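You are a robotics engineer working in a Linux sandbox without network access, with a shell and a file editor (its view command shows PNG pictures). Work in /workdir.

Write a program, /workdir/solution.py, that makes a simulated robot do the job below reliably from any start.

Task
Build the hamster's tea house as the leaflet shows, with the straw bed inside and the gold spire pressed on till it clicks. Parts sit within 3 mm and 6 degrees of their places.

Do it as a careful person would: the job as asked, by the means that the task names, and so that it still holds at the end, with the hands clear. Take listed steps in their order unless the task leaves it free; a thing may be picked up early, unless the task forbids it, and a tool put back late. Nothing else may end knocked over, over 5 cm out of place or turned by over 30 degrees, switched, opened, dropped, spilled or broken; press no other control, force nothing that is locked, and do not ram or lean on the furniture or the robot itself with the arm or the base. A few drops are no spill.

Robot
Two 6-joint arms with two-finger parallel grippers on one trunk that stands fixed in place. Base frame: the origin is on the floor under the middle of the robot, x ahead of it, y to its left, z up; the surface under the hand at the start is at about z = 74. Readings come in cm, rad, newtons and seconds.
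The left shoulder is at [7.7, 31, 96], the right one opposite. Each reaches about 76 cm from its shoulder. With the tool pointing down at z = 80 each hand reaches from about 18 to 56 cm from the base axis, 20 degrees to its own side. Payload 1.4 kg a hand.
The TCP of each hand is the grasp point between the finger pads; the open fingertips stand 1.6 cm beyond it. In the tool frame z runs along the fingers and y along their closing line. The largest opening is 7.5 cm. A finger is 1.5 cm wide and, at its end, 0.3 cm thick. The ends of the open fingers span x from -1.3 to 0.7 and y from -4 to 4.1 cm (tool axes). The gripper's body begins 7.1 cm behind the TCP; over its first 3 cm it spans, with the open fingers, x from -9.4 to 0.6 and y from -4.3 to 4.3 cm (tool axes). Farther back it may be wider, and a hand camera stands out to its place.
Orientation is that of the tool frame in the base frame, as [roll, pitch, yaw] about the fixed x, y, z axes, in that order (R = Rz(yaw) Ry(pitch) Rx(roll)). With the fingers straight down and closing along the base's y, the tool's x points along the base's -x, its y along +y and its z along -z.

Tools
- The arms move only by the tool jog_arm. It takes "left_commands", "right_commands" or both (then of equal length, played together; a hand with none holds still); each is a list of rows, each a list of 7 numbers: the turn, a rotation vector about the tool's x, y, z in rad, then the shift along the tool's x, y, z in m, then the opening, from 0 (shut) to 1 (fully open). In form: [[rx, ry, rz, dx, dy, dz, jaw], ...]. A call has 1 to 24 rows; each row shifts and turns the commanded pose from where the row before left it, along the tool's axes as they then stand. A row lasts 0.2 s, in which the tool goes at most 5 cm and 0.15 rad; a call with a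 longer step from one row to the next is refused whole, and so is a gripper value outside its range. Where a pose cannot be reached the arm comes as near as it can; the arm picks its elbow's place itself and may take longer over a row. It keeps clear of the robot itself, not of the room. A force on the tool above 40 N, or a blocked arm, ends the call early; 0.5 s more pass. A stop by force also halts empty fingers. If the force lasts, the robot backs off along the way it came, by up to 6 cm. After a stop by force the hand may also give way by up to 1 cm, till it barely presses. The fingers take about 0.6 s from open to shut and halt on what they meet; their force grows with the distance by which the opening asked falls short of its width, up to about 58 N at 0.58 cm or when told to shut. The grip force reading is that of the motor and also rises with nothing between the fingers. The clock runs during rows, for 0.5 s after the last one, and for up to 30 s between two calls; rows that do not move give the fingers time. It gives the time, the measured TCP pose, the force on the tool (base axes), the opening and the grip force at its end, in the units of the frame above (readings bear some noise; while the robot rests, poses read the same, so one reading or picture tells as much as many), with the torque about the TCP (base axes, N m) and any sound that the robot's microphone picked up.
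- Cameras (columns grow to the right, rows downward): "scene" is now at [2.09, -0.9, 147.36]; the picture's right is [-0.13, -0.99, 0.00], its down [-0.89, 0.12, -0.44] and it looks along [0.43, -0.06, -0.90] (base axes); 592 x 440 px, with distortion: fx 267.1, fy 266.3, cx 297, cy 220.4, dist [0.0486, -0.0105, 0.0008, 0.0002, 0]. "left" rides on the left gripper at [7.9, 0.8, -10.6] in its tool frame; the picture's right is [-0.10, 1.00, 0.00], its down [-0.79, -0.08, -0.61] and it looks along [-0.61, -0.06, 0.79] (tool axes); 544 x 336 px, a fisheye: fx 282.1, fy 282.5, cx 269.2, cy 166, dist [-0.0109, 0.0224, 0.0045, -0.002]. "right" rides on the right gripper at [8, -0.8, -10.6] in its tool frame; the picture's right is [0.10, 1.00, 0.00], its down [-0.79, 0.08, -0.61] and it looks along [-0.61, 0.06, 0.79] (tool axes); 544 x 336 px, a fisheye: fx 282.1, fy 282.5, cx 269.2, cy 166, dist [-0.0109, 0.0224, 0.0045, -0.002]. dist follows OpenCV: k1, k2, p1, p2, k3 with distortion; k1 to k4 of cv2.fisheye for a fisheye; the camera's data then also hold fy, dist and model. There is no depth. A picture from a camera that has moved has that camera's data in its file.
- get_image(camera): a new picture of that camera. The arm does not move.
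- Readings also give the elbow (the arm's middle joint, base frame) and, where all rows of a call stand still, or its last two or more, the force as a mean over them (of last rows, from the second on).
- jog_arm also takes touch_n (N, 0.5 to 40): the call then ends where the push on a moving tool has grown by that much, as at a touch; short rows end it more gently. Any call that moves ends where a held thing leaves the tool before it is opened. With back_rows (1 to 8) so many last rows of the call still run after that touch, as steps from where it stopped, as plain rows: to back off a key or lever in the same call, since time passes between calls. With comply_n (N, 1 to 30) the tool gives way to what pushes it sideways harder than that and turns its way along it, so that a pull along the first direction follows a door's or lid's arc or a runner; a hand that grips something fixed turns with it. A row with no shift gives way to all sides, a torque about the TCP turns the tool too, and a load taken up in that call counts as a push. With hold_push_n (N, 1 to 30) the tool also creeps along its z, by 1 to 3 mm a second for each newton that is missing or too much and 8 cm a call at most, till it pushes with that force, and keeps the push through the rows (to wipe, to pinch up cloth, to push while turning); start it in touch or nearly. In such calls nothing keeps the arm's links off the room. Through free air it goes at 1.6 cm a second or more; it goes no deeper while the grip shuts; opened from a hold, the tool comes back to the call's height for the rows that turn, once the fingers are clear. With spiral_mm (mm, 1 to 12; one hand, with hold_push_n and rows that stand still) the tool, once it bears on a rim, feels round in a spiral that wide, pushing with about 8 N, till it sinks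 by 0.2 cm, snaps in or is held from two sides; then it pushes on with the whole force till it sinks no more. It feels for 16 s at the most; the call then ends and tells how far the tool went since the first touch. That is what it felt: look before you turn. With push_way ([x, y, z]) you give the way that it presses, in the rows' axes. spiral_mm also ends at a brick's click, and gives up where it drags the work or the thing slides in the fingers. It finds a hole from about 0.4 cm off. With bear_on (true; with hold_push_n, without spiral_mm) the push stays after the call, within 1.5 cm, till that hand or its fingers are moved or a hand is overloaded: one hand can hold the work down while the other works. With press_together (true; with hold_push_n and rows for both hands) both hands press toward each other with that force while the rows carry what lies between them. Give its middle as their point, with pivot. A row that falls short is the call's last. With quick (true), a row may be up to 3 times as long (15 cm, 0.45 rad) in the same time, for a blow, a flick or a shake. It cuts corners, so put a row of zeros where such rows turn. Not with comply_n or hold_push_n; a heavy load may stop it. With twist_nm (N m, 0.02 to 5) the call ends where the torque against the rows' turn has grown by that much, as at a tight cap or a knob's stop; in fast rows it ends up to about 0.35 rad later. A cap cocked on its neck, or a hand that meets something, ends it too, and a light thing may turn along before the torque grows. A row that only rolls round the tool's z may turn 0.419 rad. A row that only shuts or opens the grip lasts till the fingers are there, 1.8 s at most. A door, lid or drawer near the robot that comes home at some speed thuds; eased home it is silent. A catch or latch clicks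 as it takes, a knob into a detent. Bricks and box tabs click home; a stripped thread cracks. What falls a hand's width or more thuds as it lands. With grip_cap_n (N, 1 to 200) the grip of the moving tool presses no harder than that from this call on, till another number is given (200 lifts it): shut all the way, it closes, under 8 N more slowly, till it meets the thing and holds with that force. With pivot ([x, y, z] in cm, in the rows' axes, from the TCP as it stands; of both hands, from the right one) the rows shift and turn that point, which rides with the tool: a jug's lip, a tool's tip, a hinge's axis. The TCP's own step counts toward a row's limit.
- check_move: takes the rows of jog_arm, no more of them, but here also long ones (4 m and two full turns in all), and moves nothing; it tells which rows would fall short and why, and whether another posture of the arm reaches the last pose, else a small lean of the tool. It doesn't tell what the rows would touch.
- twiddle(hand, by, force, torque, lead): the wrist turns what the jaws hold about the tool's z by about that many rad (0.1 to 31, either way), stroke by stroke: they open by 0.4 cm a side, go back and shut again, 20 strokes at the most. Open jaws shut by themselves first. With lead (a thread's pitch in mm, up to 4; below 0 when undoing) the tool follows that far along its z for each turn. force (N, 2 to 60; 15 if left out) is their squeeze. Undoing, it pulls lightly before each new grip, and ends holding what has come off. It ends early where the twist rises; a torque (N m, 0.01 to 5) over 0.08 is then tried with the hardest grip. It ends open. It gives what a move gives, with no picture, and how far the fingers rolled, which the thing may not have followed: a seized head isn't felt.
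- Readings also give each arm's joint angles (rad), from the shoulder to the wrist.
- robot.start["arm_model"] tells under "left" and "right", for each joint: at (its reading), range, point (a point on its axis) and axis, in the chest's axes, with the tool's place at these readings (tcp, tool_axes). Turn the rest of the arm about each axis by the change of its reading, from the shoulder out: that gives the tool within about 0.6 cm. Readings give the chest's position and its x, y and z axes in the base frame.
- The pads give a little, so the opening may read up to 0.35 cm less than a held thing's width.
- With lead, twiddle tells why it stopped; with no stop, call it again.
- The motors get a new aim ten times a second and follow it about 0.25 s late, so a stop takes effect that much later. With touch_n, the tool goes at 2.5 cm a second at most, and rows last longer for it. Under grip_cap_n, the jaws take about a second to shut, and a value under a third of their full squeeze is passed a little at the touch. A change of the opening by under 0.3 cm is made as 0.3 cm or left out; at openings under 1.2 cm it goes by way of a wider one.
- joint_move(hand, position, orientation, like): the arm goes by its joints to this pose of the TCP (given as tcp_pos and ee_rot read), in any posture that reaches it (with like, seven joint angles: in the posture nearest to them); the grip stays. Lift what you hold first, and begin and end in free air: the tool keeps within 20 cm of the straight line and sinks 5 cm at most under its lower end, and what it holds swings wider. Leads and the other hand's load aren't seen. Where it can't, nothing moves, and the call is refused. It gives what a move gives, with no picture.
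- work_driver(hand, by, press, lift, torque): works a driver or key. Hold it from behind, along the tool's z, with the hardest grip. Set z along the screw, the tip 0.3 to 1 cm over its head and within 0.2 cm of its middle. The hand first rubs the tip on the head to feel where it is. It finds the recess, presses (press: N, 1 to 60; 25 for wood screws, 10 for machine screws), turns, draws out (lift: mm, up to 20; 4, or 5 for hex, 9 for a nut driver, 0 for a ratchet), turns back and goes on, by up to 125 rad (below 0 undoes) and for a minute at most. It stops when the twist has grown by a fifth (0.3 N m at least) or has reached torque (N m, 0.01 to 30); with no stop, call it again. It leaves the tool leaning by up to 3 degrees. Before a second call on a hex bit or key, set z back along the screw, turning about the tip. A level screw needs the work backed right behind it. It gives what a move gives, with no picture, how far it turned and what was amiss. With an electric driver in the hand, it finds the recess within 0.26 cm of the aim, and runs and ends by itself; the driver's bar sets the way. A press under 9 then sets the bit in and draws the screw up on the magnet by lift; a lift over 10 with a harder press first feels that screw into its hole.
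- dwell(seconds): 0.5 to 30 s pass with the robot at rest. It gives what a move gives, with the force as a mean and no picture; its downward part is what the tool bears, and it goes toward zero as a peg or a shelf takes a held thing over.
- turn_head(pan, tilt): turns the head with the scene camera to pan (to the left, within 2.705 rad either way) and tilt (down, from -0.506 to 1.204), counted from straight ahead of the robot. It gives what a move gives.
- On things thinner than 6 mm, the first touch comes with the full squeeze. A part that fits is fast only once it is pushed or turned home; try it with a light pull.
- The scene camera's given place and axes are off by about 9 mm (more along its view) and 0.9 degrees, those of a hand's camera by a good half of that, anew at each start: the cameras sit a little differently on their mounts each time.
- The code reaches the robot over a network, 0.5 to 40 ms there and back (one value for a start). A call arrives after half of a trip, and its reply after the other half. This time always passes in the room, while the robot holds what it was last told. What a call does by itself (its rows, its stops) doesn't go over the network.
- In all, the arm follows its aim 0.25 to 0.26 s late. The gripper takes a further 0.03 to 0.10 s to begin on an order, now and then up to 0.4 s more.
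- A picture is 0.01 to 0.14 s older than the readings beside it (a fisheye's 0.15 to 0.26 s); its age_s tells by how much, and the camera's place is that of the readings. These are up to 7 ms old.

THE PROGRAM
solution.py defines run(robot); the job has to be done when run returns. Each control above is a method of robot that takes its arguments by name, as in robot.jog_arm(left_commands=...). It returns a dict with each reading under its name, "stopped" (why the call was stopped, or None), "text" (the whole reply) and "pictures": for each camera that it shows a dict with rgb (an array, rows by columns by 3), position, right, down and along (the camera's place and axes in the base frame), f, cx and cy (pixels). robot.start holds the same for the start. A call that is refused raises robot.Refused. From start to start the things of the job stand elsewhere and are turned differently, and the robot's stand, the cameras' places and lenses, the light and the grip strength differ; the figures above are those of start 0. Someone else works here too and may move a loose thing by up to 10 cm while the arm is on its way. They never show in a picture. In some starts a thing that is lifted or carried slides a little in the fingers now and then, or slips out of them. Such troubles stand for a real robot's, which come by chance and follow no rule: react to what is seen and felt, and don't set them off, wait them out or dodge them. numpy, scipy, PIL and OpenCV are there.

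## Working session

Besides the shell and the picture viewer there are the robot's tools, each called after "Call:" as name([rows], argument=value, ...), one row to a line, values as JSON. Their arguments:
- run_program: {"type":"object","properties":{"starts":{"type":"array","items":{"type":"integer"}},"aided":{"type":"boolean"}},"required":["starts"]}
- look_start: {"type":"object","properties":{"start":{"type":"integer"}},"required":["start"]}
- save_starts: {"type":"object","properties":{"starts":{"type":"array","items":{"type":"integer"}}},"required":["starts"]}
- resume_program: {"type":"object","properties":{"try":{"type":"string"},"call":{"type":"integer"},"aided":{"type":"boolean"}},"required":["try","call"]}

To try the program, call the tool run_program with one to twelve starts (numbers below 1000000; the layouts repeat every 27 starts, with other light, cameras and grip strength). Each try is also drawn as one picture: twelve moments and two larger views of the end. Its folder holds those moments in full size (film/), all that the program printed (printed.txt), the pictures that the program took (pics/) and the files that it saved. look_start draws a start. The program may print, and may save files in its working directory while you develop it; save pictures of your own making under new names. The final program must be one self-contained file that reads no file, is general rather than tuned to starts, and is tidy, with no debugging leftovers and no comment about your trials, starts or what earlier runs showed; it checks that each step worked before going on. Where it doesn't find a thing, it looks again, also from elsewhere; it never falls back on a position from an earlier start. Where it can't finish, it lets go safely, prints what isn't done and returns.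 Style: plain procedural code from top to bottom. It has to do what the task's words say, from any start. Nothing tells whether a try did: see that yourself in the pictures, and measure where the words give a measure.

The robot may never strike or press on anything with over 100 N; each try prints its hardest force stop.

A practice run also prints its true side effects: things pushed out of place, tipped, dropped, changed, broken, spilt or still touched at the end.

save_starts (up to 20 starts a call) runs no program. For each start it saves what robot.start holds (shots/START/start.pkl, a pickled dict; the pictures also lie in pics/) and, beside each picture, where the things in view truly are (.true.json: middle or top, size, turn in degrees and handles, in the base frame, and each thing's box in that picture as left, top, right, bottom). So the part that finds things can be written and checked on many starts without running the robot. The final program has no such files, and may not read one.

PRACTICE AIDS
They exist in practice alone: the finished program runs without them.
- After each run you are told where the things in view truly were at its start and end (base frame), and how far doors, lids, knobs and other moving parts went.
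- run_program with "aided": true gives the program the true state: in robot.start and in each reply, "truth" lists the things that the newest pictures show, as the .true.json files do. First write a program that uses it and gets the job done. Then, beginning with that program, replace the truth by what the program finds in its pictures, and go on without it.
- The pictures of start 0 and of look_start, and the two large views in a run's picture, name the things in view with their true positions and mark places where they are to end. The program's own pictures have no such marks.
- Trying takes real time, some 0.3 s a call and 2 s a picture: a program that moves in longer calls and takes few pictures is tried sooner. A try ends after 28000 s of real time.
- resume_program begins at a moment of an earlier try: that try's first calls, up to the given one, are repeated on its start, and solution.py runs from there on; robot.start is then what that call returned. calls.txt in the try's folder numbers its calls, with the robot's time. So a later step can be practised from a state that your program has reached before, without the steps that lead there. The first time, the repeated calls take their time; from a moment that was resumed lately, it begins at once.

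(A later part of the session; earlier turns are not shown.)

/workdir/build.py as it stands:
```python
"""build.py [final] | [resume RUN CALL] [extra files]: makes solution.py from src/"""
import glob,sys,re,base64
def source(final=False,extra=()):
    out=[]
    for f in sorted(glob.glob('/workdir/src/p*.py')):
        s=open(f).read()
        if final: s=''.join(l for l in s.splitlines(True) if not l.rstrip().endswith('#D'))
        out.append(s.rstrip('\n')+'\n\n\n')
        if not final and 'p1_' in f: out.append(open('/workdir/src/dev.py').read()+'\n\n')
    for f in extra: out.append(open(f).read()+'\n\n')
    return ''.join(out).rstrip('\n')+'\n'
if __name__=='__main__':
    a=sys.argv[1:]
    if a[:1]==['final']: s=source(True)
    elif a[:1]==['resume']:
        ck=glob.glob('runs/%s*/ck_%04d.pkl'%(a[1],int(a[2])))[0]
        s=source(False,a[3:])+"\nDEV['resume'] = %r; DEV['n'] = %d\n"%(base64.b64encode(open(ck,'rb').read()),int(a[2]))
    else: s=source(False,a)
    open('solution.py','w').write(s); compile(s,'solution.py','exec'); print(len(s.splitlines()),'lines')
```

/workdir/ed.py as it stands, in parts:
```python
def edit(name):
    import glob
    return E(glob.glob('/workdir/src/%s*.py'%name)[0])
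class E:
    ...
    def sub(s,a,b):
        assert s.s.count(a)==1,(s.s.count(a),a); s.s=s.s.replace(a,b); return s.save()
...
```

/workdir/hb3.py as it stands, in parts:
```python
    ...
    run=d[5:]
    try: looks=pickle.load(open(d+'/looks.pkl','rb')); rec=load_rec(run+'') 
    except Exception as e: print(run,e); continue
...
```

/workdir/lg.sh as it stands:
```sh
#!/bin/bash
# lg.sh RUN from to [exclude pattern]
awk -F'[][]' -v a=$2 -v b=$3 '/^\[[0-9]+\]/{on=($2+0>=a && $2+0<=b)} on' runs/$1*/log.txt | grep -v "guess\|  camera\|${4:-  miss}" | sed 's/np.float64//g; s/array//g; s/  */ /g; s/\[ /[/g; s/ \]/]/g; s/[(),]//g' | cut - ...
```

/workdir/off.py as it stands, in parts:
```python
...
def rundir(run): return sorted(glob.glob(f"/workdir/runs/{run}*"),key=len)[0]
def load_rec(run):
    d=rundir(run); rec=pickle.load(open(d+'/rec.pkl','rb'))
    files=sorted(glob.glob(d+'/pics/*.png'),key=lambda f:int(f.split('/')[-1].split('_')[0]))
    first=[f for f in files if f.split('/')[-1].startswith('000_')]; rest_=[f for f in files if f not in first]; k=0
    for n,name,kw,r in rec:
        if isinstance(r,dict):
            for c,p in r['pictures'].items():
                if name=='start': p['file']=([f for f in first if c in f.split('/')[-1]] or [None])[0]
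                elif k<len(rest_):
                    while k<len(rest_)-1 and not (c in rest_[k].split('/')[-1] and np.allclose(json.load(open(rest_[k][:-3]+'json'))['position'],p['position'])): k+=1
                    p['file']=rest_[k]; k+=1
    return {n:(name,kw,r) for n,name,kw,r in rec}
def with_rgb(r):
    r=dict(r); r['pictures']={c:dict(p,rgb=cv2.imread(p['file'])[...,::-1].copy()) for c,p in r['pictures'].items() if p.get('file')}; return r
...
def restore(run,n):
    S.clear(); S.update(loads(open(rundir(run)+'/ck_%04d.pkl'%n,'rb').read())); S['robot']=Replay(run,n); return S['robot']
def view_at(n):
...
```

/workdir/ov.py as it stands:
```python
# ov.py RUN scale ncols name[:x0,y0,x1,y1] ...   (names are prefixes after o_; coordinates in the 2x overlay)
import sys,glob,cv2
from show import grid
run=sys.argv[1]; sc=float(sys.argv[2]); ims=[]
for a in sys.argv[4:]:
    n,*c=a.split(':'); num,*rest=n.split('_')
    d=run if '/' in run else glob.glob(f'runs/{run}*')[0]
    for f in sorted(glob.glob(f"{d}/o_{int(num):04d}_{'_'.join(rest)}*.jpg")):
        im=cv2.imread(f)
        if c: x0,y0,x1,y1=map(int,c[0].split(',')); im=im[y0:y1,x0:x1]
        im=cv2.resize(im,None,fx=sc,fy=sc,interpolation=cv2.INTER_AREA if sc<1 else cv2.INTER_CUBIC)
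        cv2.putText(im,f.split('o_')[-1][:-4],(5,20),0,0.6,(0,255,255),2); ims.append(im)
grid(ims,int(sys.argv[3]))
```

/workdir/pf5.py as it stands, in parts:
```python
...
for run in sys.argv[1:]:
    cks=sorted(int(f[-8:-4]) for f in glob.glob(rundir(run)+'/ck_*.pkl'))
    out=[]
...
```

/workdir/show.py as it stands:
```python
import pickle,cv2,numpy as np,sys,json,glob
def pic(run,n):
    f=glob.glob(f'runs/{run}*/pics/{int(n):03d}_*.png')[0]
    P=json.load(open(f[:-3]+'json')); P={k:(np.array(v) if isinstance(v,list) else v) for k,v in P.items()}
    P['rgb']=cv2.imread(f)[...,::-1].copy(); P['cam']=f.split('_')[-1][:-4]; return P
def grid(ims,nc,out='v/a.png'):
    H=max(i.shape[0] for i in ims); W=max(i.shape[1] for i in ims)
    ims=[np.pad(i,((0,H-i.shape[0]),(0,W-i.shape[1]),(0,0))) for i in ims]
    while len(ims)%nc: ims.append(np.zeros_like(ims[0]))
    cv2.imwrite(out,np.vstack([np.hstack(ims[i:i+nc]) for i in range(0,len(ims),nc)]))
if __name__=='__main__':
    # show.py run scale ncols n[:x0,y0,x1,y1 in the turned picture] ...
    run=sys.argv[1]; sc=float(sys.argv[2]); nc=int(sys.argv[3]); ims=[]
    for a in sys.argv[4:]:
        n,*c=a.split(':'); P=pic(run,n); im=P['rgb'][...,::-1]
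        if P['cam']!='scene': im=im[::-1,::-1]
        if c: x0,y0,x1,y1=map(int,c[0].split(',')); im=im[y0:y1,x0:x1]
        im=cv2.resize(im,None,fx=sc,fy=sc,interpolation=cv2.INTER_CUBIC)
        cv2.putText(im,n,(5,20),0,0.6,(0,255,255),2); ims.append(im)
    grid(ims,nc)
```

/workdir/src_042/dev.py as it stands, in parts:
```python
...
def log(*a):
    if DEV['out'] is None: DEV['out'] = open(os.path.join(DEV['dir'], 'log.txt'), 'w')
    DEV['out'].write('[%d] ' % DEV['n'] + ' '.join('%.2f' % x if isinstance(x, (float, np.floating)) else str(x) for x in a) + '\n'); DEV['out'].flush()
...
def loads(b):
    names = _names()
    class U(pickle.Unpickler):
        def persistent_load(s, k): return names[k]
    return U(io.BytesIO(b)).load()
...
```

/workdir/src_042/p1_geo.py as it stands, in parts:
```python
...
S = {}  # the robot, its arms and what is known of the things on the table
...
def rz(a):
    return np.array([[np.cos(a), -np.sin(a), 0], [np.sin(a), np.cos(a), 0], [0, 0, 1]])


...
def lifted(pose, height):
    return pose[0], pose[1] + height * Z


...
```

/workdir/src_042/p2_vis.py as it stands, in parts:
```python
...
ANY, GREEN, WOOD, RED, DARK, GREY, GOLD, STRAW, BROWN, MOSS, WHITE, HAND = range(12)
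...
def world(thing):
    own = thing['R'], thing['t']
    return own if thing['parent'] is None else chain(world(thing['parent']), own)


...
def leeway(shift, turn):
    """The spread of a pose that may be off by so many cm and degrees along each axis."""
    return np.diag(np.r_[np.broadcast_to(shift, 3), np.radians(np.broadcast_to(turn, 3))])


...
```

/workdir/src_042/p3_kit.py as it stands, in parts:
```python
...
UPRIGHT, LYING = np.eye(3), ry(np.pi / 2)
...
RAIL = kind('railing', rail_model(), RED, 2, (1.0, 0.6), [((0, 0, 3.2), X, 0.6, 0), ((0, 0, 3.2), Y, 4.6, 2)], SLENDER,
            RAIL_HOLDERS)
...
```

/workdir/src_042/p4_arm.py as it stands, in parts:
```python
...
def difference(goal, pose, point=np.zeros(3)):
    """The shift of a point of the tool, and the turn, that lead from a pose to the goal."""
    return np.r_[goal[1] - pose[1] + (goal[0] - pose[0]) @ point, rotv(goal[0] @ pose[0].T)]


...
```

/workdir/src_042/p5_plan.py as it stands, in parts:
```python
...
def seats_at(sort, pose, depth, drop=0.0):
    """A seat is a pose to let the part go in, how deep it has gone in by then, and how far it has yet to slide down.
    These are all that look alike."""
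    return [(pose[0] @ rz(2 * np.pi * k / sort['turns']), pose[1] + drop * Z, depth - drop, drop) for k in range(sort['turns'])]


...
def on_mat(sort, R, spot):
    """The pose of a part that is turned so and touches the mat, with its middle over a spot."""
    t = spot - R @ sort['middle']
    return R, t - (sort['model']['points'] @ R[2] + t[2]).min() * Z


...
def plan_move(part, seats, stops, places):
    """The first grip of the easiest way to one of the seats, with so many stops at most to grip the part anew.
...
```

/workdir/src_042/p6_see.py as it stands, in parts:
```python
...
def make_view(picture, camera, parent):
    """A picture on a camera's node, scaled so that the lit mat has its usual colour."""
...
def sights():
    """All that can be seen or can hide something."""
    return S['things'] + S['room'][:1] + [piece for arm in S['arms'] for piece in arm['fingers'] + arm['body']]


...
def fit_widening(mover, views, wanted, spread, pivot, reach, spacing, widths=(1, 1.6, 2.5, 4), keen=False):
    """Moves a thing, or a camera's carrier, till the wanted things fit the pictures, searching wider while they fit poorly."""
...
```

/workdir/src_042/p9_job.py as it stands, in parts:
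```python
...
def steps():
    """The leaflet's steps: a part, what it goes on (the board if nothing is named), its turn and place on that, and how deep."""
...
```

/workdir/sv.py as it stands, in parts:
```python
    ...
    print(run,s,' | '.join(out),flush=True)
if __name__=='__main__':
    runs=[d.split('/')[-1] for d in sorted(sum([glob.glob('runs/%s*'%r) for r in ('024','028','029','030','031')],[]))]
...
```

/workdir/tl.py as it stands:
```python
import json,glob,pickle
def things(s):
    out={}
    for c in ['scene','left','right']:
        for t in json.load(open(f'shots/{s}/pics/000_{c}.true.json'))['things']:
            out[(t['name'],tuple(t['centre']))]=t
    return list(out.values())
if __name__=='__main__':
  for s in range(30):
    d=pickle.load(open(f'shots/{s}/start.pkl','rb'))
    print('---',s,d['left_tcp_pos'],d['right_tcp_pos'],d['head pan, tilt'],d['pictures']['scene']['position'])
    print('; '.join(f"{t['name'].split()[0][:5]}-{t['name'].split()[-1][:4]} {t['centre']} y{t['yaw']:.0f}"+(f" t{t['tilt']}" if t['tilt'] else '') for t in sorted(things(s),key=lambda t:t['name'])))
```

```bash
cd /workdir; cat > r1.py <<'E'
from off import *
restore('042_start303',765)
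part=S['parts']['railings'][0]
st=steps()[9]
seats=seats_at(RAIL,(np.eye(3),np.array(st[3])),1.0)
part['fixed']=False
for yaw in (0,1,2):
  for spot_ in ([-6,14,0],[-2,-42,0]):
    part['R'],part['t']=on_mat(RAIL,rz(yaw)@LYING,np.array(spot_,float))
    if spot_[1]<-39: part['t']=part['t']-1.7*Z
    t=time.time(); p=plan_move(part,seats,2,[]); print(yaw,spot_,p and (p['cost'],p['seat'][1:]),time.time()-t)
E
python3 r1.py
```

```text
0 [-6, 14, 0] None 0.07818937301635742
0 [-2, -42, 0] None 0.05977010726928711
1 [-6, 14, 0] None 0.15621471405029297
1 [-2, -42, 0] None 0.10784053802490234
2 [-6, 14, 0] None 0.15277647972106934
2 [-2, -42, 0] None 0.0560610294342041
```

```bash
cd /workdir; ./lg.sh 042_start318 632 660 'miss \|follow' 200 | head -80; python3 ov.py 042_start318 0.8 2 645 652 657
```

```text
[632] lower 1.82 [0.07 0.03 -1.82 0.51 -0.35 0.28] F [-6.8 0.3 1.0]
[633] lower 0.66 [0.19 -0.02 -0.66 0.32 -1.2 0.34] F [-5.3 0.6 0.4]
[634] lower 0.25 [0. 0.01 -0.25 0.42 -0.83 0.3] F [-5.8 0.7 1.3]
[635] lower 0.09 [-0.2 0.04 -0.09 0.51 -0.32 0.29] F [-2.5 0.5 1.6]
[636] lower -0.03 [-0.09 0.04 0.03 0.41 -0.66 0.29] F [-3.3 0.1 2.0]
[638] widen 12 1 8.00 0.65 [-0.04 0.2 0.08 0.34 0.72 0.27]
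[639] widen 12 1 8.00 0.72 [0.36 0.11 -0.13 -0.02 0.18 0.19]
[639] widen 1 1 7.20 0.65 [-0.55 0.15 0.21 -0.05 0.42 -0.31]
[639] widen 1 2.50 7.20 0.77 [-0.33 0.09 -0.02 0.22 0.22 -0.1]
[639] widen 1 1 7.20 0.68 [0.03 0.18 0.04 -0.27 -0.1 -0.15]
[639] widen 1 2.50 7.20 0.73 [-0.04 0.05 -0.04 0.05 0.02 0.02]
[639] look ['left' 0.65 [-0.  0.01 -0.  0.05 0.12 0.09] 'right' 0.72 [0.03 -0.  -0.01 0.01 0.01 0.03]]
[639] part wall 0.71 [0. 0. -0. 0.09 -0.02 -0.05] t [5.64 -0.06 5.61] r [-1.3 1. 0.]
[639] lowered -0.09 [0.06 0.06 0.09 1.27 -1.04 -0.03]
[644] widen 12 1 8.00 0.71 [0.12 0.19 -0.19 -0.33 -0.09 -0.43]
[645] widen 12 1 8.00 0.69 [0.12 0.14 -0.07 -0.19 0.1 -0.13]
[645] widen 1 1 12 0.17 [-0.3 0.07 -0.1 0.01 -0.18 0.05]
[645] widen 1 2.50 12 0.18 [-0.2 0.34 -0.01 0.01 -0.03 0.03]
[645] look ['left' 0.71 [0.01 0.03 -0.04 -0.05 0.03 -0.03] 'right' 0.69 [0.02 0.01 -0.01 -0.02 0.02 -0.01]]
[645] part wall 0.18 [-0.03 0.01 -0. 0.05 -0.22 0.06] t [5.67 0.01 1.2] r [0. -0.2 0.1]
[645] widen 1 1 6 0.21 [0.19 -0.12 -0.07 0.03 0.01 0.24]
[645] stuck at 4.50 0.21 4.49
[645] widen 1 1 6 0.20 [0.28 0.07 0.26 0.08 0.07 0.21]
[645] stuck at 4.10 0.20 4.13
[645] widen 1 1 6 0.19 [0.22 0.06 -0. -0.09 0.29 0.21]
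[645] stuck at 3.70 0.19 3.70
[645] widen 1 1 6 0.22 [0.46 -0.33 -0.04 0.38 0.26 0.17]
[645] stuck at 3.30 0.22 3.30
[645] widen 1 1 6 0.22 [0.39 0.22 -0.08 -0.2 0.48 0.27]
[645] stuck at 2.90 0.22 2.89
[645] widen 1 1 6 0.13 [-0.79 0.08 -0.24 -0.09 -0.8 0.14]
[645] stuck at 2.50 0.13 2.47
[645] widen 1 1 6 0.18 [-0.37 0.21 -1.39 0.44 -0.93 0.05]
[645] stuck at 2.10 0.18 1.93
[645] widen 1 1 6 0.35 [-0.5 -0. -0.25 -1.24 -0.72 0.17]
[645] stuck at 1.70 0.35 1.67
[645] widen 1 1 6 0.40 [0.74 -0.15 0.56 -0.89 0.81 0.29]
[645] stuck at 1.30 0.40 1.37
[645] widen 1 1 6 0.22 [0.73 -0.03 0.34 0.03 0.99 0.2]
[645] stuck at 0.90 0.22 0.94
[645] widen 1 1 6 0.16 [-0.32 0.17 -0.14 -0.24 -0.33 0.09]
[645] stuck at 0.50 0.16 0.48
[645] placed 0.18 [0.03 -0.01 0. -0.05 0.22 -0.06]
[652] widen 12 1 12.93 0.62 [0.25 -0.48 -0.17 1.59 -1.49 -0.11]
[652] widen 1 1 12 0.07 [-0.23 -0. -0.22 -0.07 -0.18 0.05]
[652] widen 1 2.50 12 0.45 [1.62 0.08 2.13 -0.5 2.36 0.25]
[652] look ['left' 0.62 [0.04 -0.1  -0.  0.48 -0.6  0.14]]
[652] part wall 0.44 [0.4 0.02 0.53 -1.46 6.98 0.79] t [6.1 0.02 1.73] r [-1.5 7. 0.8]
[652] widen 1 1 6 0.00 [-0.01 -0. -0.01 0. 0. -0.]
[652] stuck at 4.50 0.00 4.50
[652] widen 1 1 6 0.00 [0.06 -0. 0.05 0.04 0. -0.04]
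[652] stuck at 4.10 0.00 4.11
[652] widen 1 1 6 0.00 [-0.04 -0. -0.04 -0.01 -0. 0.01]
[652] stuck at 3.70 0.00 3.70
[652] widen 1 1 6 0.10 [-0.73 0. -1.03 -0.09 -0.96 0.07]
[652] stuck at 3.30 0.10 3.18
[652] widen 1 1 6 0.11 [0.18 -0. 0.25 -0.3 0.23 0.22]
[652] stuck at 2.90 0.11 2.93
[652] widen 1 1 6 0.00 [-0.04 0. -0.04 -0.02 -0.01 0.01]
[652] stuck at 2.50 0.00 2.49
[652] widen 1 1 6 0.45 [-1.31 -0.05 -1.74 -1.03 -2.02 0.88]
[652] stuck at 2.10 0.45 1.89
[652] widen 1 1 6 0.43 [-0.47 -0.02 -0.59 -1.04 -0.6 0.84]
[652] stuck at 1.70 0.43 1.63
[652] widen 1 1 6 0.44 [0.47 0.02 0.64 -1.05 0.71 0.82]
[652] stuck at 1.30 0.44 1.38
[652] widen 1 1 6 0.43 [1.49 0.05 1.93 -1.06 1.95 0.81]
[652] stuck at 0.90 0.43 1.13
[652] widen 1 1 6 0.01 [-0.05 0.1 -0.08 -0.11 0.01 0.02]
[652] stuck at 0.50 0.01 0.49
[652] placed 0.44 [-0.4 -0.02 -0.53 1.46 -6.98 -0.79]
[657] widen 13 1 10.33 0.65 [0.23 0.07 -0.34 0.06 -0.21 -1.04]
[657] widen 1 1 12 0.24 [0.26 0. 0.52 0.29 0.4 -0.15]
[657] widen 1 2.50 12 0.19 [0.09 -0. 0.17 0.21 0.13 -0.1]
[657] look ['left' 0.65 [0.04 0.02 -0.06 0.04 -0.03 -0.21]]
[657] part wall 0.22 [0.03 -0. 0.07 -0.02 0.61 0.01] t [5.73 -0. 1.27] r [-0. 0.6 0.]
[657] widen 1 1 6 0.00 [0.01 0. 0.02 -0. 0. 0.]
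[657] stuck at 4.50 0.00 4.50
[657] widen 1 1 6 0.00 [0.01 0. 0.01 -0. 0. 0.]
[657] stuck at 4.10 0.00 4.10
```

View /workdir/v/a.png

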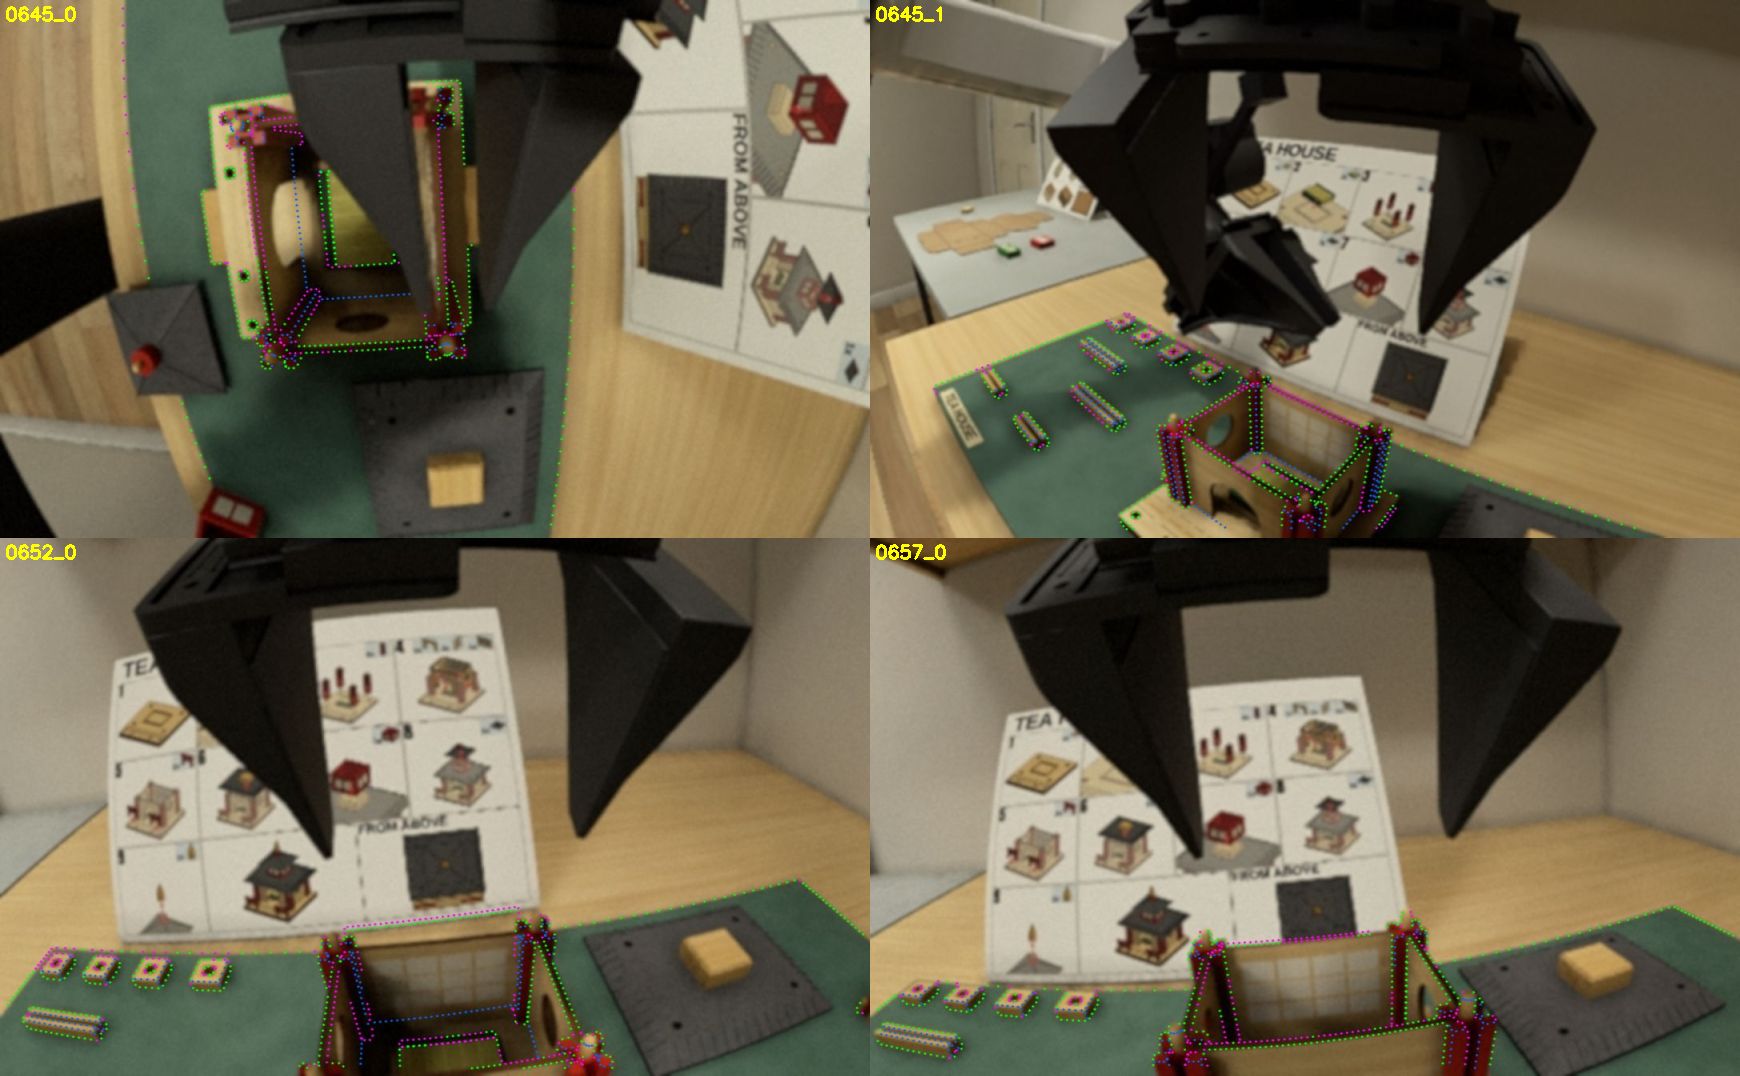

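```bash
cd /workdir; grep -h -A0 "placed" runs/042*/log.txt runs/033*/log.txt | awk '{print $3}' | sort -n | uniq -c | head -40; for d in runs/042* runs/033*; do echo -n "${d##*/}: "; grep "placed" $d/log.txt | awk '{printf "%s ", $3}' | cut -c1-120; echo; done; sed -n '/^def edge_scores/,/^def leeway/p' src/p2_vis.py | sed -n 8,12p
```

```text
    389 
      4 0.00
      1 0.15
      3 0.18
      3 0.22
      2 0.23
      1 0.24
      1 0.25
      1 0.27
      1 0.31
      1 0.32
      1 0.33
      2 0.37
      1 0.39
      3 0.43
      6 0.44
      1 0.45
      2 0.46
      2 0.49
      1 0.51
      1 0.53
      1 0.55
      2 0.56
      1 0.58
      3 0.59
      2 0.60
      6 0.61
      5 0.62
      3 0.63
      7 0.64
      9 0.65
      4 0.66
     11 0.67
     16 0.68
      8 0.69
      9 0.70
     11 0.71
      9 0.72
     11 0.73
      6 0.74
042_start297: 0.77 0.68 0.78 0.70 0.73 0.45 0.49 0.68 0.77 0.79 0.94 0.93 0.86 0.95 0.86 0.85 

042_start299: 0.94 0.63 0.76 0.65 0.68 0.82 0.81 0.85 0.86 0.32 0.93 0.86 0.86 0.94 0.79 0.85 

042_start300: 0.88 0.73 0.77 0.68 0.71 0.83 0.59 0.76 0.39 0.94 0.91 0.88 0.92 0.82 0.85 

042_start303: 0.80 0.79 0.67 0.76 0.70 0.72 0.74 0.81 0.74 0.85 

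042_start306: 0.62 0.70 0.67 0.59 0.62 0.67 0.67 0.62 0.82 0.90 0.94 0.53 0.86 0.91 

042_start307: 0.91 0.72 0.72 0.67 0.71 0.85 0.77 0.91 0.87 0.94 0.94 0.92 0.96 0.75 0.87 

042_start313: 0.94 0.63 0.71 0.69 0.70 0.84 0.78 0.81 0.27 0.37 0.90 0.83 0.79 0.92 0.73 0.84 

042_start317: 0.80 0.68 0.65 0.61 0.51 0.72 0.37 0.58 0.56 0.84 0.83 0.93 0.87 0.85 0.94 0.66 0.87 

042_start318: 0.75 0.65 0.67 0.65 0.65 0.76 0.78 0.84 0.80 0.18 0.44 0.22 0.89 0.15 0.44 0.23 0.91 0.22 0.44 0.00 0.89 0.18 0.44 0.24 

042_start321: 0.89 0.64 0.68 0.68 0.73 0.68 0.62 0.64 0.77 0.95 0.95 0.79 0.91 0.75 0.79 

042_start322: 0.87 0.78 0.82 0.72 0.71 0.87 0.60 0.80 0.87 0.94 0.86 0.85 0.91 0.86 0.76 

042_start323: 0.90 0.70 0.79 0.65 0.66 0.78 0.63 0.69 0.69 0.44 0.84 0.90 0.83 0.88 0.77 0.77 

033_start110: 0.73 0.73 0.79 0.69 0.68 0.83 0.76 0.85 0.65 0.31 0.89 0.93 0.84 0.94 0.81 0.87 

033_start112: 0.87 0.62 0.67 0.71 0.71 0.74 0.77 0.87 0.80 0.94 0.91 0.85 0.89 0.78 0.78 

033_start116: 0.80 0.64 0.69 0.68 0.71 0.79 0.84 0.77 0.79 0.95 0.94 0.85 0.92 0.92 0.79 

033_start128: 0.64 0.67 0.71 0.61 0.59 0.68 0.61 0.86 0.74 0.97 0.73 0.91 0.92 0.89 0.92 0.68 0.88 

033_start133: 0.97 0.72 0.77 0.70 0.70 0.68 0.55 0.78 0.87 0.94 0.92 0.86 0.96 0.86 0.82 

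033_start134: 0.82 0.70 0.78 0.67 0.68 0.79 0.85 0.88 0.73 0.44 0.93 0.82 0.85 0.93 0.80 0.84 

033_start137: 0.88 0.61 0.66 0.64 0.64 0.90 0.60 0.80 0.78 0.22 0.43 0.33 0.95 0.90 0.80 0.92 0.77 0.81 

033_start138: 0.88 0.65 0.69 0.67 0.67 0.86 0.75 0.77 0.49 0.92 0.89 0.94 0.91 0.80 0.84 

033_start140: 0.94 0.66 0.72 0.71 0.71 0.81 0.75 0.77 0.81 0.94 0.94 0.92 0.92 0.78 0.79 

033_start144: 0.56 0.73 0.70 0.68 0.71 0.72 0.64 0.81 0.83 0.74 0.92 0.85 0.94 0.93 0.84 0.86 

033_start145: 0.89 0.65 0.72 0.69 0.73 0.83 0.76 0.89 0.92 0.86 0.90 0.84 0.90 0.76 0.87 

033_start156: 0.85 0.68 0.73 0.61 0.61 0.82 0.69 0.80 0.92 0.43 0.93 0.87 0.81 0.89 0.74 0.85 

    slope = np.linalg.norm(profile[:, 2:] - profile[:, :-2], axis=2)
    before, here, after = slope[:, 2:-4], slope[:, 3:-3], slope[:, 4:-2]
    finer = steps[4:-4] + 0.25 * np.clip((before - after) / np.minimum(before - 2 * here + after, -1e-6), -1, 1)
    contrast = np.where(lines['faint'], 3, 1)[:, None] * here / (profile[:, 4:-4].max(2) + 25)
    strength = ramp(contrast, 0.03, 0.16) * (here >= before) * (here > after)
```

```bash
cd /workdir; cat > e.py <<'E'
from ed import edit
e=edit('p2')
e.sub("""    held = np.array([thing['parent'] is not None for thing in things])[lines['number']]
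    colour[:, :2] = np.where(held[:, None] & (colour[:, :2] == BROWN), colour[:, 2:4], colour[:, :2])  # a wall's thin rim
""","""    watched = np.array([thing['parent'] is not None or thing is S['on_trial'] for thing in things])[lines['number']]
    colour[:, :2] = np.where(watched[:, None] & (colour[:, :2] == BROWN), colour[:, 2:4], colour[:, :2])  # a wall's thin rim
""")
e.sub("""    lines['faint'] = held & (np.sort(colour[:, :2]) == (ANY, WOOD)).all(1)  # wood that may be seen against the table's
""","""    on_wood = (colour[:, :2].min(1) == ANY) & np.isin(colour[:, :2].max(1), (WOOD, BROWN))
    lines['faint'] = watched & on_wood  # wood that may be seen against the table's
""")
E
cat ed.py; cat > r2.py <<'E'
from off import *
import re
def frozen(run,n,looks,rec):
    cks=sorted(int(f[-8:-4]) for f in glob.glob(rundir(run)+'/ck_*.pkl'))
    ck=max(c for c in cks if c<n)
    S.clear(); S.update(loads(open(rundir(run)+'/ck_%04d.pkl'%ck,'rb').read())); S['on_trial']=None
    L=[l for l in looks if l[0]==n][0]
    for th,(name,R,t,held) in zip(sights(),L[2]): th['R'],th['t'],th['parent']=R,t,None
    S['gain']=dict(L[3]); views=[]
    for k,pose in enumerate(L[1]):
        r=with_rgb(rec[n-len(L[1])+1+k][2]); c,p=list(r['pictures'].items())[0]
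        v=make_view(p,c,None); v['R'],v['t']=pose; views.append(v)
    return views
if __name__=='__main__':
  for run in sys.argv[1:]:
    run=run.split('/')[-1]
    looks=pickle.load(open(rundir(run)+'/looks.pkl','rb')); rec=load_rec(run)
    txt=open(rundir(run)+'/log.txt').read().splitlines(); out=[]
    for i,l in enumerate(txt):
        if ' placed ' in l and 'stuck at' in txt[i-1]:
            n=int(l[1:l.index(']')]); old=l.split()[2]
            views=frozen(run,n,looks,rec)
            part,_,yaw,at,_=steps()[S['next']]
            home=(rz(yaw),np.array(at,float)); part['fixed']=False
            res=[]
            for trial in (None,part):
                S['on_trial']=trial
                part['R'],part['t']=home
                share=fit_widening(part,views,[part],leeway(0.1,1.2),home[1],12,3,(1,))
                miss=difference(home,world(part)); st=[]
                for h in np.arange(2,0.3,-0.4) if trial else ():
                    part['R'],part['t']=lifted(home,h); st.append(fit_widening(part,views,[part],leeway(0.12,1.2),part['t'],6,3,(1,)))
                res.append('%.2f'%share+(' (%.2f %.1f st %.2f)%s'%(np.linalg.norm(miss[:3]),np.degrees(np.linalg.norm(miss[3:])),max(st),' !!' if share<0.45 or max(st)>max(share+.1,.6) or np.linalg.norm(miss[:3])>.2 else '') if trial else ''))
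            print(run,n,S['next'],len(views),old,*res,flush=True)
E
python3 e.py; (python3 r2.py runs/042_start{318,313,299,323,297,317} > a1.txt 2>&1 &  python3 r2.py runs/033_start{110,134,137,156,138,133} runs/042_start300 > a2.txt 2>&1; wait); cat a1.txt a2.txt
```

```text
def edit(name):
    import glob
    return E(glob.glob('/workdir/src/%s*.py'%name)[0])
class E:
    def __init__(s,p): s.p=p; s.s=open(p).read()
    def sub(s,a,b):
        assert s.s.count(a)==1,(s.s.count(a),a); s.s=s.s.replace(a,b); return s.save()
    def span(s,a,b,new):
        i=s.s.index(a); j=s.s.index(b,i+1) if b else len(s.s); s.s=s.s[:i]+new+s.s[j:]; return s.save()
    def func(s,name,new):
        import re
        m=re.search(r'^def %s\(.*?(?=^\S|\Z)'%name,s.s,re.S|re.M) if False else None
        i=s.s.index('def %s('%name); lines=s.s[i:].split('\n'); k=1
        while k<len(lines) and (lines[k]=='' or lines[k][0]==' '): k+=1
        s.s=s.s[:i]+(new.strip('\n')+'\n\n\n' if new else '')+'\n'.join(lines[k:]); return s.save()
    def save(s): open(s.p,'w').write(s.s); return s
042_start318 379 5 2 0.76 0.70 0.79 (0.03 0.6 st 0.76)
042_start318 479 6 2 0.78 0.75 0.74 (0.06 0.7 st 0.71)
042_start318 535 7 2 0.84 0.84 0.69 (0.05 0.3 st 0.78)
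042_start318 645 8 2 0.18 0.17 0.39 (0.05 0.1 st 0.44) !!
042_start318 652 8 1 0.44 0.07 0.49 (0.04 0.4 st 0.74) !!
042_start318 657 8 1 0.22 0.24 0.33 (0.03 0.1 st 0.24) !!
042_start318 853 8 2 0.15 0.13 0.38 (0.03 0.3 st 0.39) !!
042_start318 859 8 1 0.44 0.03 0.45 (0.01 0.3 st 0.77) !!
042_start318 864 8 1 0.23 0.24 0.33 (0.01 0.2 st 0.25) !!
042_start318 1024 8 2 0.22 0.22 0.41 (0.04 0.2 st 0.43) !!
042_start318 1031 8 1 0.44 0.04 0.45 (0.00 0.3 st 0.77) !!
042_start318 1036 8 1 0.00 0.00 0.30 (0.00 0.2 st 0.28) !!
042_start318 1255 8 2 0.18 0.17 0.39 (0.04 0.2 st 0.40) !!
042_start318 1261 8 1 0.44 0.03 0.45 (0.03 0.7 st 0.76) !!
042_start318 1266 8 1 0.24 0.23 0.27 (0.02 0.2 st 0.25) !!
042_start318 1399 8 2 0.25 0.13 0.35 (0.03 0.4 st 0.44) !!
042_start318 1405 8 1 0.43 0.05 0.47 (0.01 0.4 st 0.71) !!
042_start318 1410 8 1 0.00 0.00 0.33 (0.01 0.3 st 0.26) !!
042_start318 1594 8 2 0.23 0.17 0.35 (0.02 0.5 st 0.37) !!
042_start318 1600 8 1 0.46 0.04 0.46 (0.00 0.3 st 0.73) !!
042_start318 1605 8 1 0.00 0.00 0.42 (0.01 0.2 st 0.29) !!
042_start318 1855 8 2 0.18 0.19 0.35 (0.07 0.5 st 0.38) !!
042_start318 1861 8 1 0.46 0.03 0.46 (0.03 0.3 st 0.75) !!
042_start318 1866 8 1 0.00 0.00 0.43 (0.02 0.2 st 0.25) !!
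042_start313 309 5 2 0.84 0.85 0.87 (0.07 0.4 st 0.86)
042_start313 368 6 2 0.78 0.73 0.75 (0.06 0.2 st 0.74)
042_start313 427 7 2 0.81 0.80 0.68 (0.01 0.2 st 0.78)
042_start313 488 8 2 0.27 0.29 0.64 (0.03 0.4 st 0.53)
042_start313 494 8 1 0.37 0.38 0.58 (0.03 0.1 st 0.78) !!
042_start299 377 5 2 0.82 0.82 0.86 (0.06 0.2 st 0.87)
042_start299 439 6 2 0.81 0.79 0.79 (0.09 0.5 st 0.80)
042_start299 496 7 2 0.85 0.87 0.81 (0.05 0.1 st 0.76)
042_start299 812 8 2 0.32 0.33 0.47 (0.03 0.3 st 0.54)
042_start323 392 5 2 0.78 0.72 0.83 (0.04 0.9 st 0.81)
042_start323 458 6 2 0.63 0.74 0.71 (0.04 0.4 st 0.77)
042_start323 513 7 2 0.69 0.65 0.77 (0.03 0.3 st 0.69)
042_start323 771 8 2 0.44 0.42 0.51 (0.04 0.3 st 0.45)
042_start297 361 5 2 0.45 0.35 0.50 (0.04 0.3 st 0.36)
042_start297 366 5 1 0.49 0.44 0.48 (0.02 0.3 st 0.44)
042_start297 429 6 2 0.68 0.72 0.78 (0.04 0.7 st 0.54)
042_start297 494 7 2 0.77 0.77 0.78 (0.02 0.3 st 0.76)
042_start297 557 8 2 0.79 0.78 0.83 (0.06 0.3 st 0.74)
042_start317 433 5 2 0.37 0.47 0.70 (0.04 0.4 st 0.54)
042_start317 520 6 2 0.58 0.61 0.79 (0.04 0.3 st 0.79)
042_start317 589 7 2 0.56 0.52 0.70 (0.03 0.3 st 0.60)
042_start317 726 8 2 0.83 0.86 0.94 (0.05 1.0 st 0.76)
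033_start110 373 5 2 0.83 0.91 0.85 (0.05 0.5 st 0.80)
033_start110 429 6 2 0.76 0.74 0.71 (0.06 0.3 st 0.75)
033_start110 491 7 2 0.85 0.86 0.70 (0.03 0.0 st 0.80)
033_start110 697 8 2 0.31 0.36 0.52 (0.05 0.2 st 0.53)
033_start134 376 5 2 0.79 0.85 0.80 (0.05 0.2 st 0.75)
033_start134 436 6 2 0.85 0.87 0.81 (0.05 0.2 st 0.73)
033_start134 493 7 2 0.88 0.88 0.80 (0.04 0.2 st 0.77)
033_start134 716 8 2 0.44 0.43 0.65 (0.03 0.3 st 0.55)
033_start137 430 5 2 0.90 0.89 0.85 (0.03 0.4 st 0.84)
033_start137 502 6 2 0.60 0.65 0.68 (0.06 0.5 st 0.61)
033_start137 595 7 2 0.80 0.81 0.82 (0.07 0.3 st 0.72)
033_start137 758 8 2 0.22 0.19 0.65 (0.03 0.6 st 0.63)
033_start137 764 8 1 0.43 0.07 0.45 (0.02 0.3 st 0.69) !!
033_start137 769 8 1 0.33 0.00 0.70 (0.01 0.7 st 0.43)
033_start156 371 5 2 0.82 0.89 0.84 (0.03 0.3 st 0.87)
033_start156 439 6 2 0.69 0.73 0.82 (0.06 0.7 st 0.77)
033_start156 507 7 2 0.80 0.82 0.64 (0.04 0.3 st 0.83) !!
033_start156 758 8 2 0.43 0.24 0.50 (0.22 2.2 st 0.45) !!
033_start138 364 5 2 0.86 0.85 0.85 (0.06 0.4 st 0.80)
033_start138 430 6 2 0.75 0.77 0.83 (0.07 0.5 st 0.84)
033_start138 502 7 2 0.77 0.78 0.76 (0.07 0.3 st 0.69)
033_start138 571 8 2 0.49 0.49 0.64 (0.07 0.3 st 0.61)
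033_start133 365 5 2 0.68 0.71 0.76 (0.05 0.4 st 0.77)
033_start133 417 6 2 0.55 0.57 0.75 (0.09 0.5 st 0.72)
033_start133 483 7 2 0.78 0.81 0.81 (0.05 0.4 st 0.71)
033_start133 540 8 2 0.87 0.92 0.91 (0.10 0.7 st 0.92)
042_start300 387 5 2 0.83 0.80 0.81 (0.04 0.3 st 0.82)
042_start300 443 6 2 0.59 0.62 0.68 (0.08 0.3 st 0.64)
042_start300 515 7 2 0.76 0.78 0.63 (0.06 0.3 st 0.76) !!
042_start300 585 8 2 0.39 0.40 0.58 (0.05 0.0 st 0.55)
```

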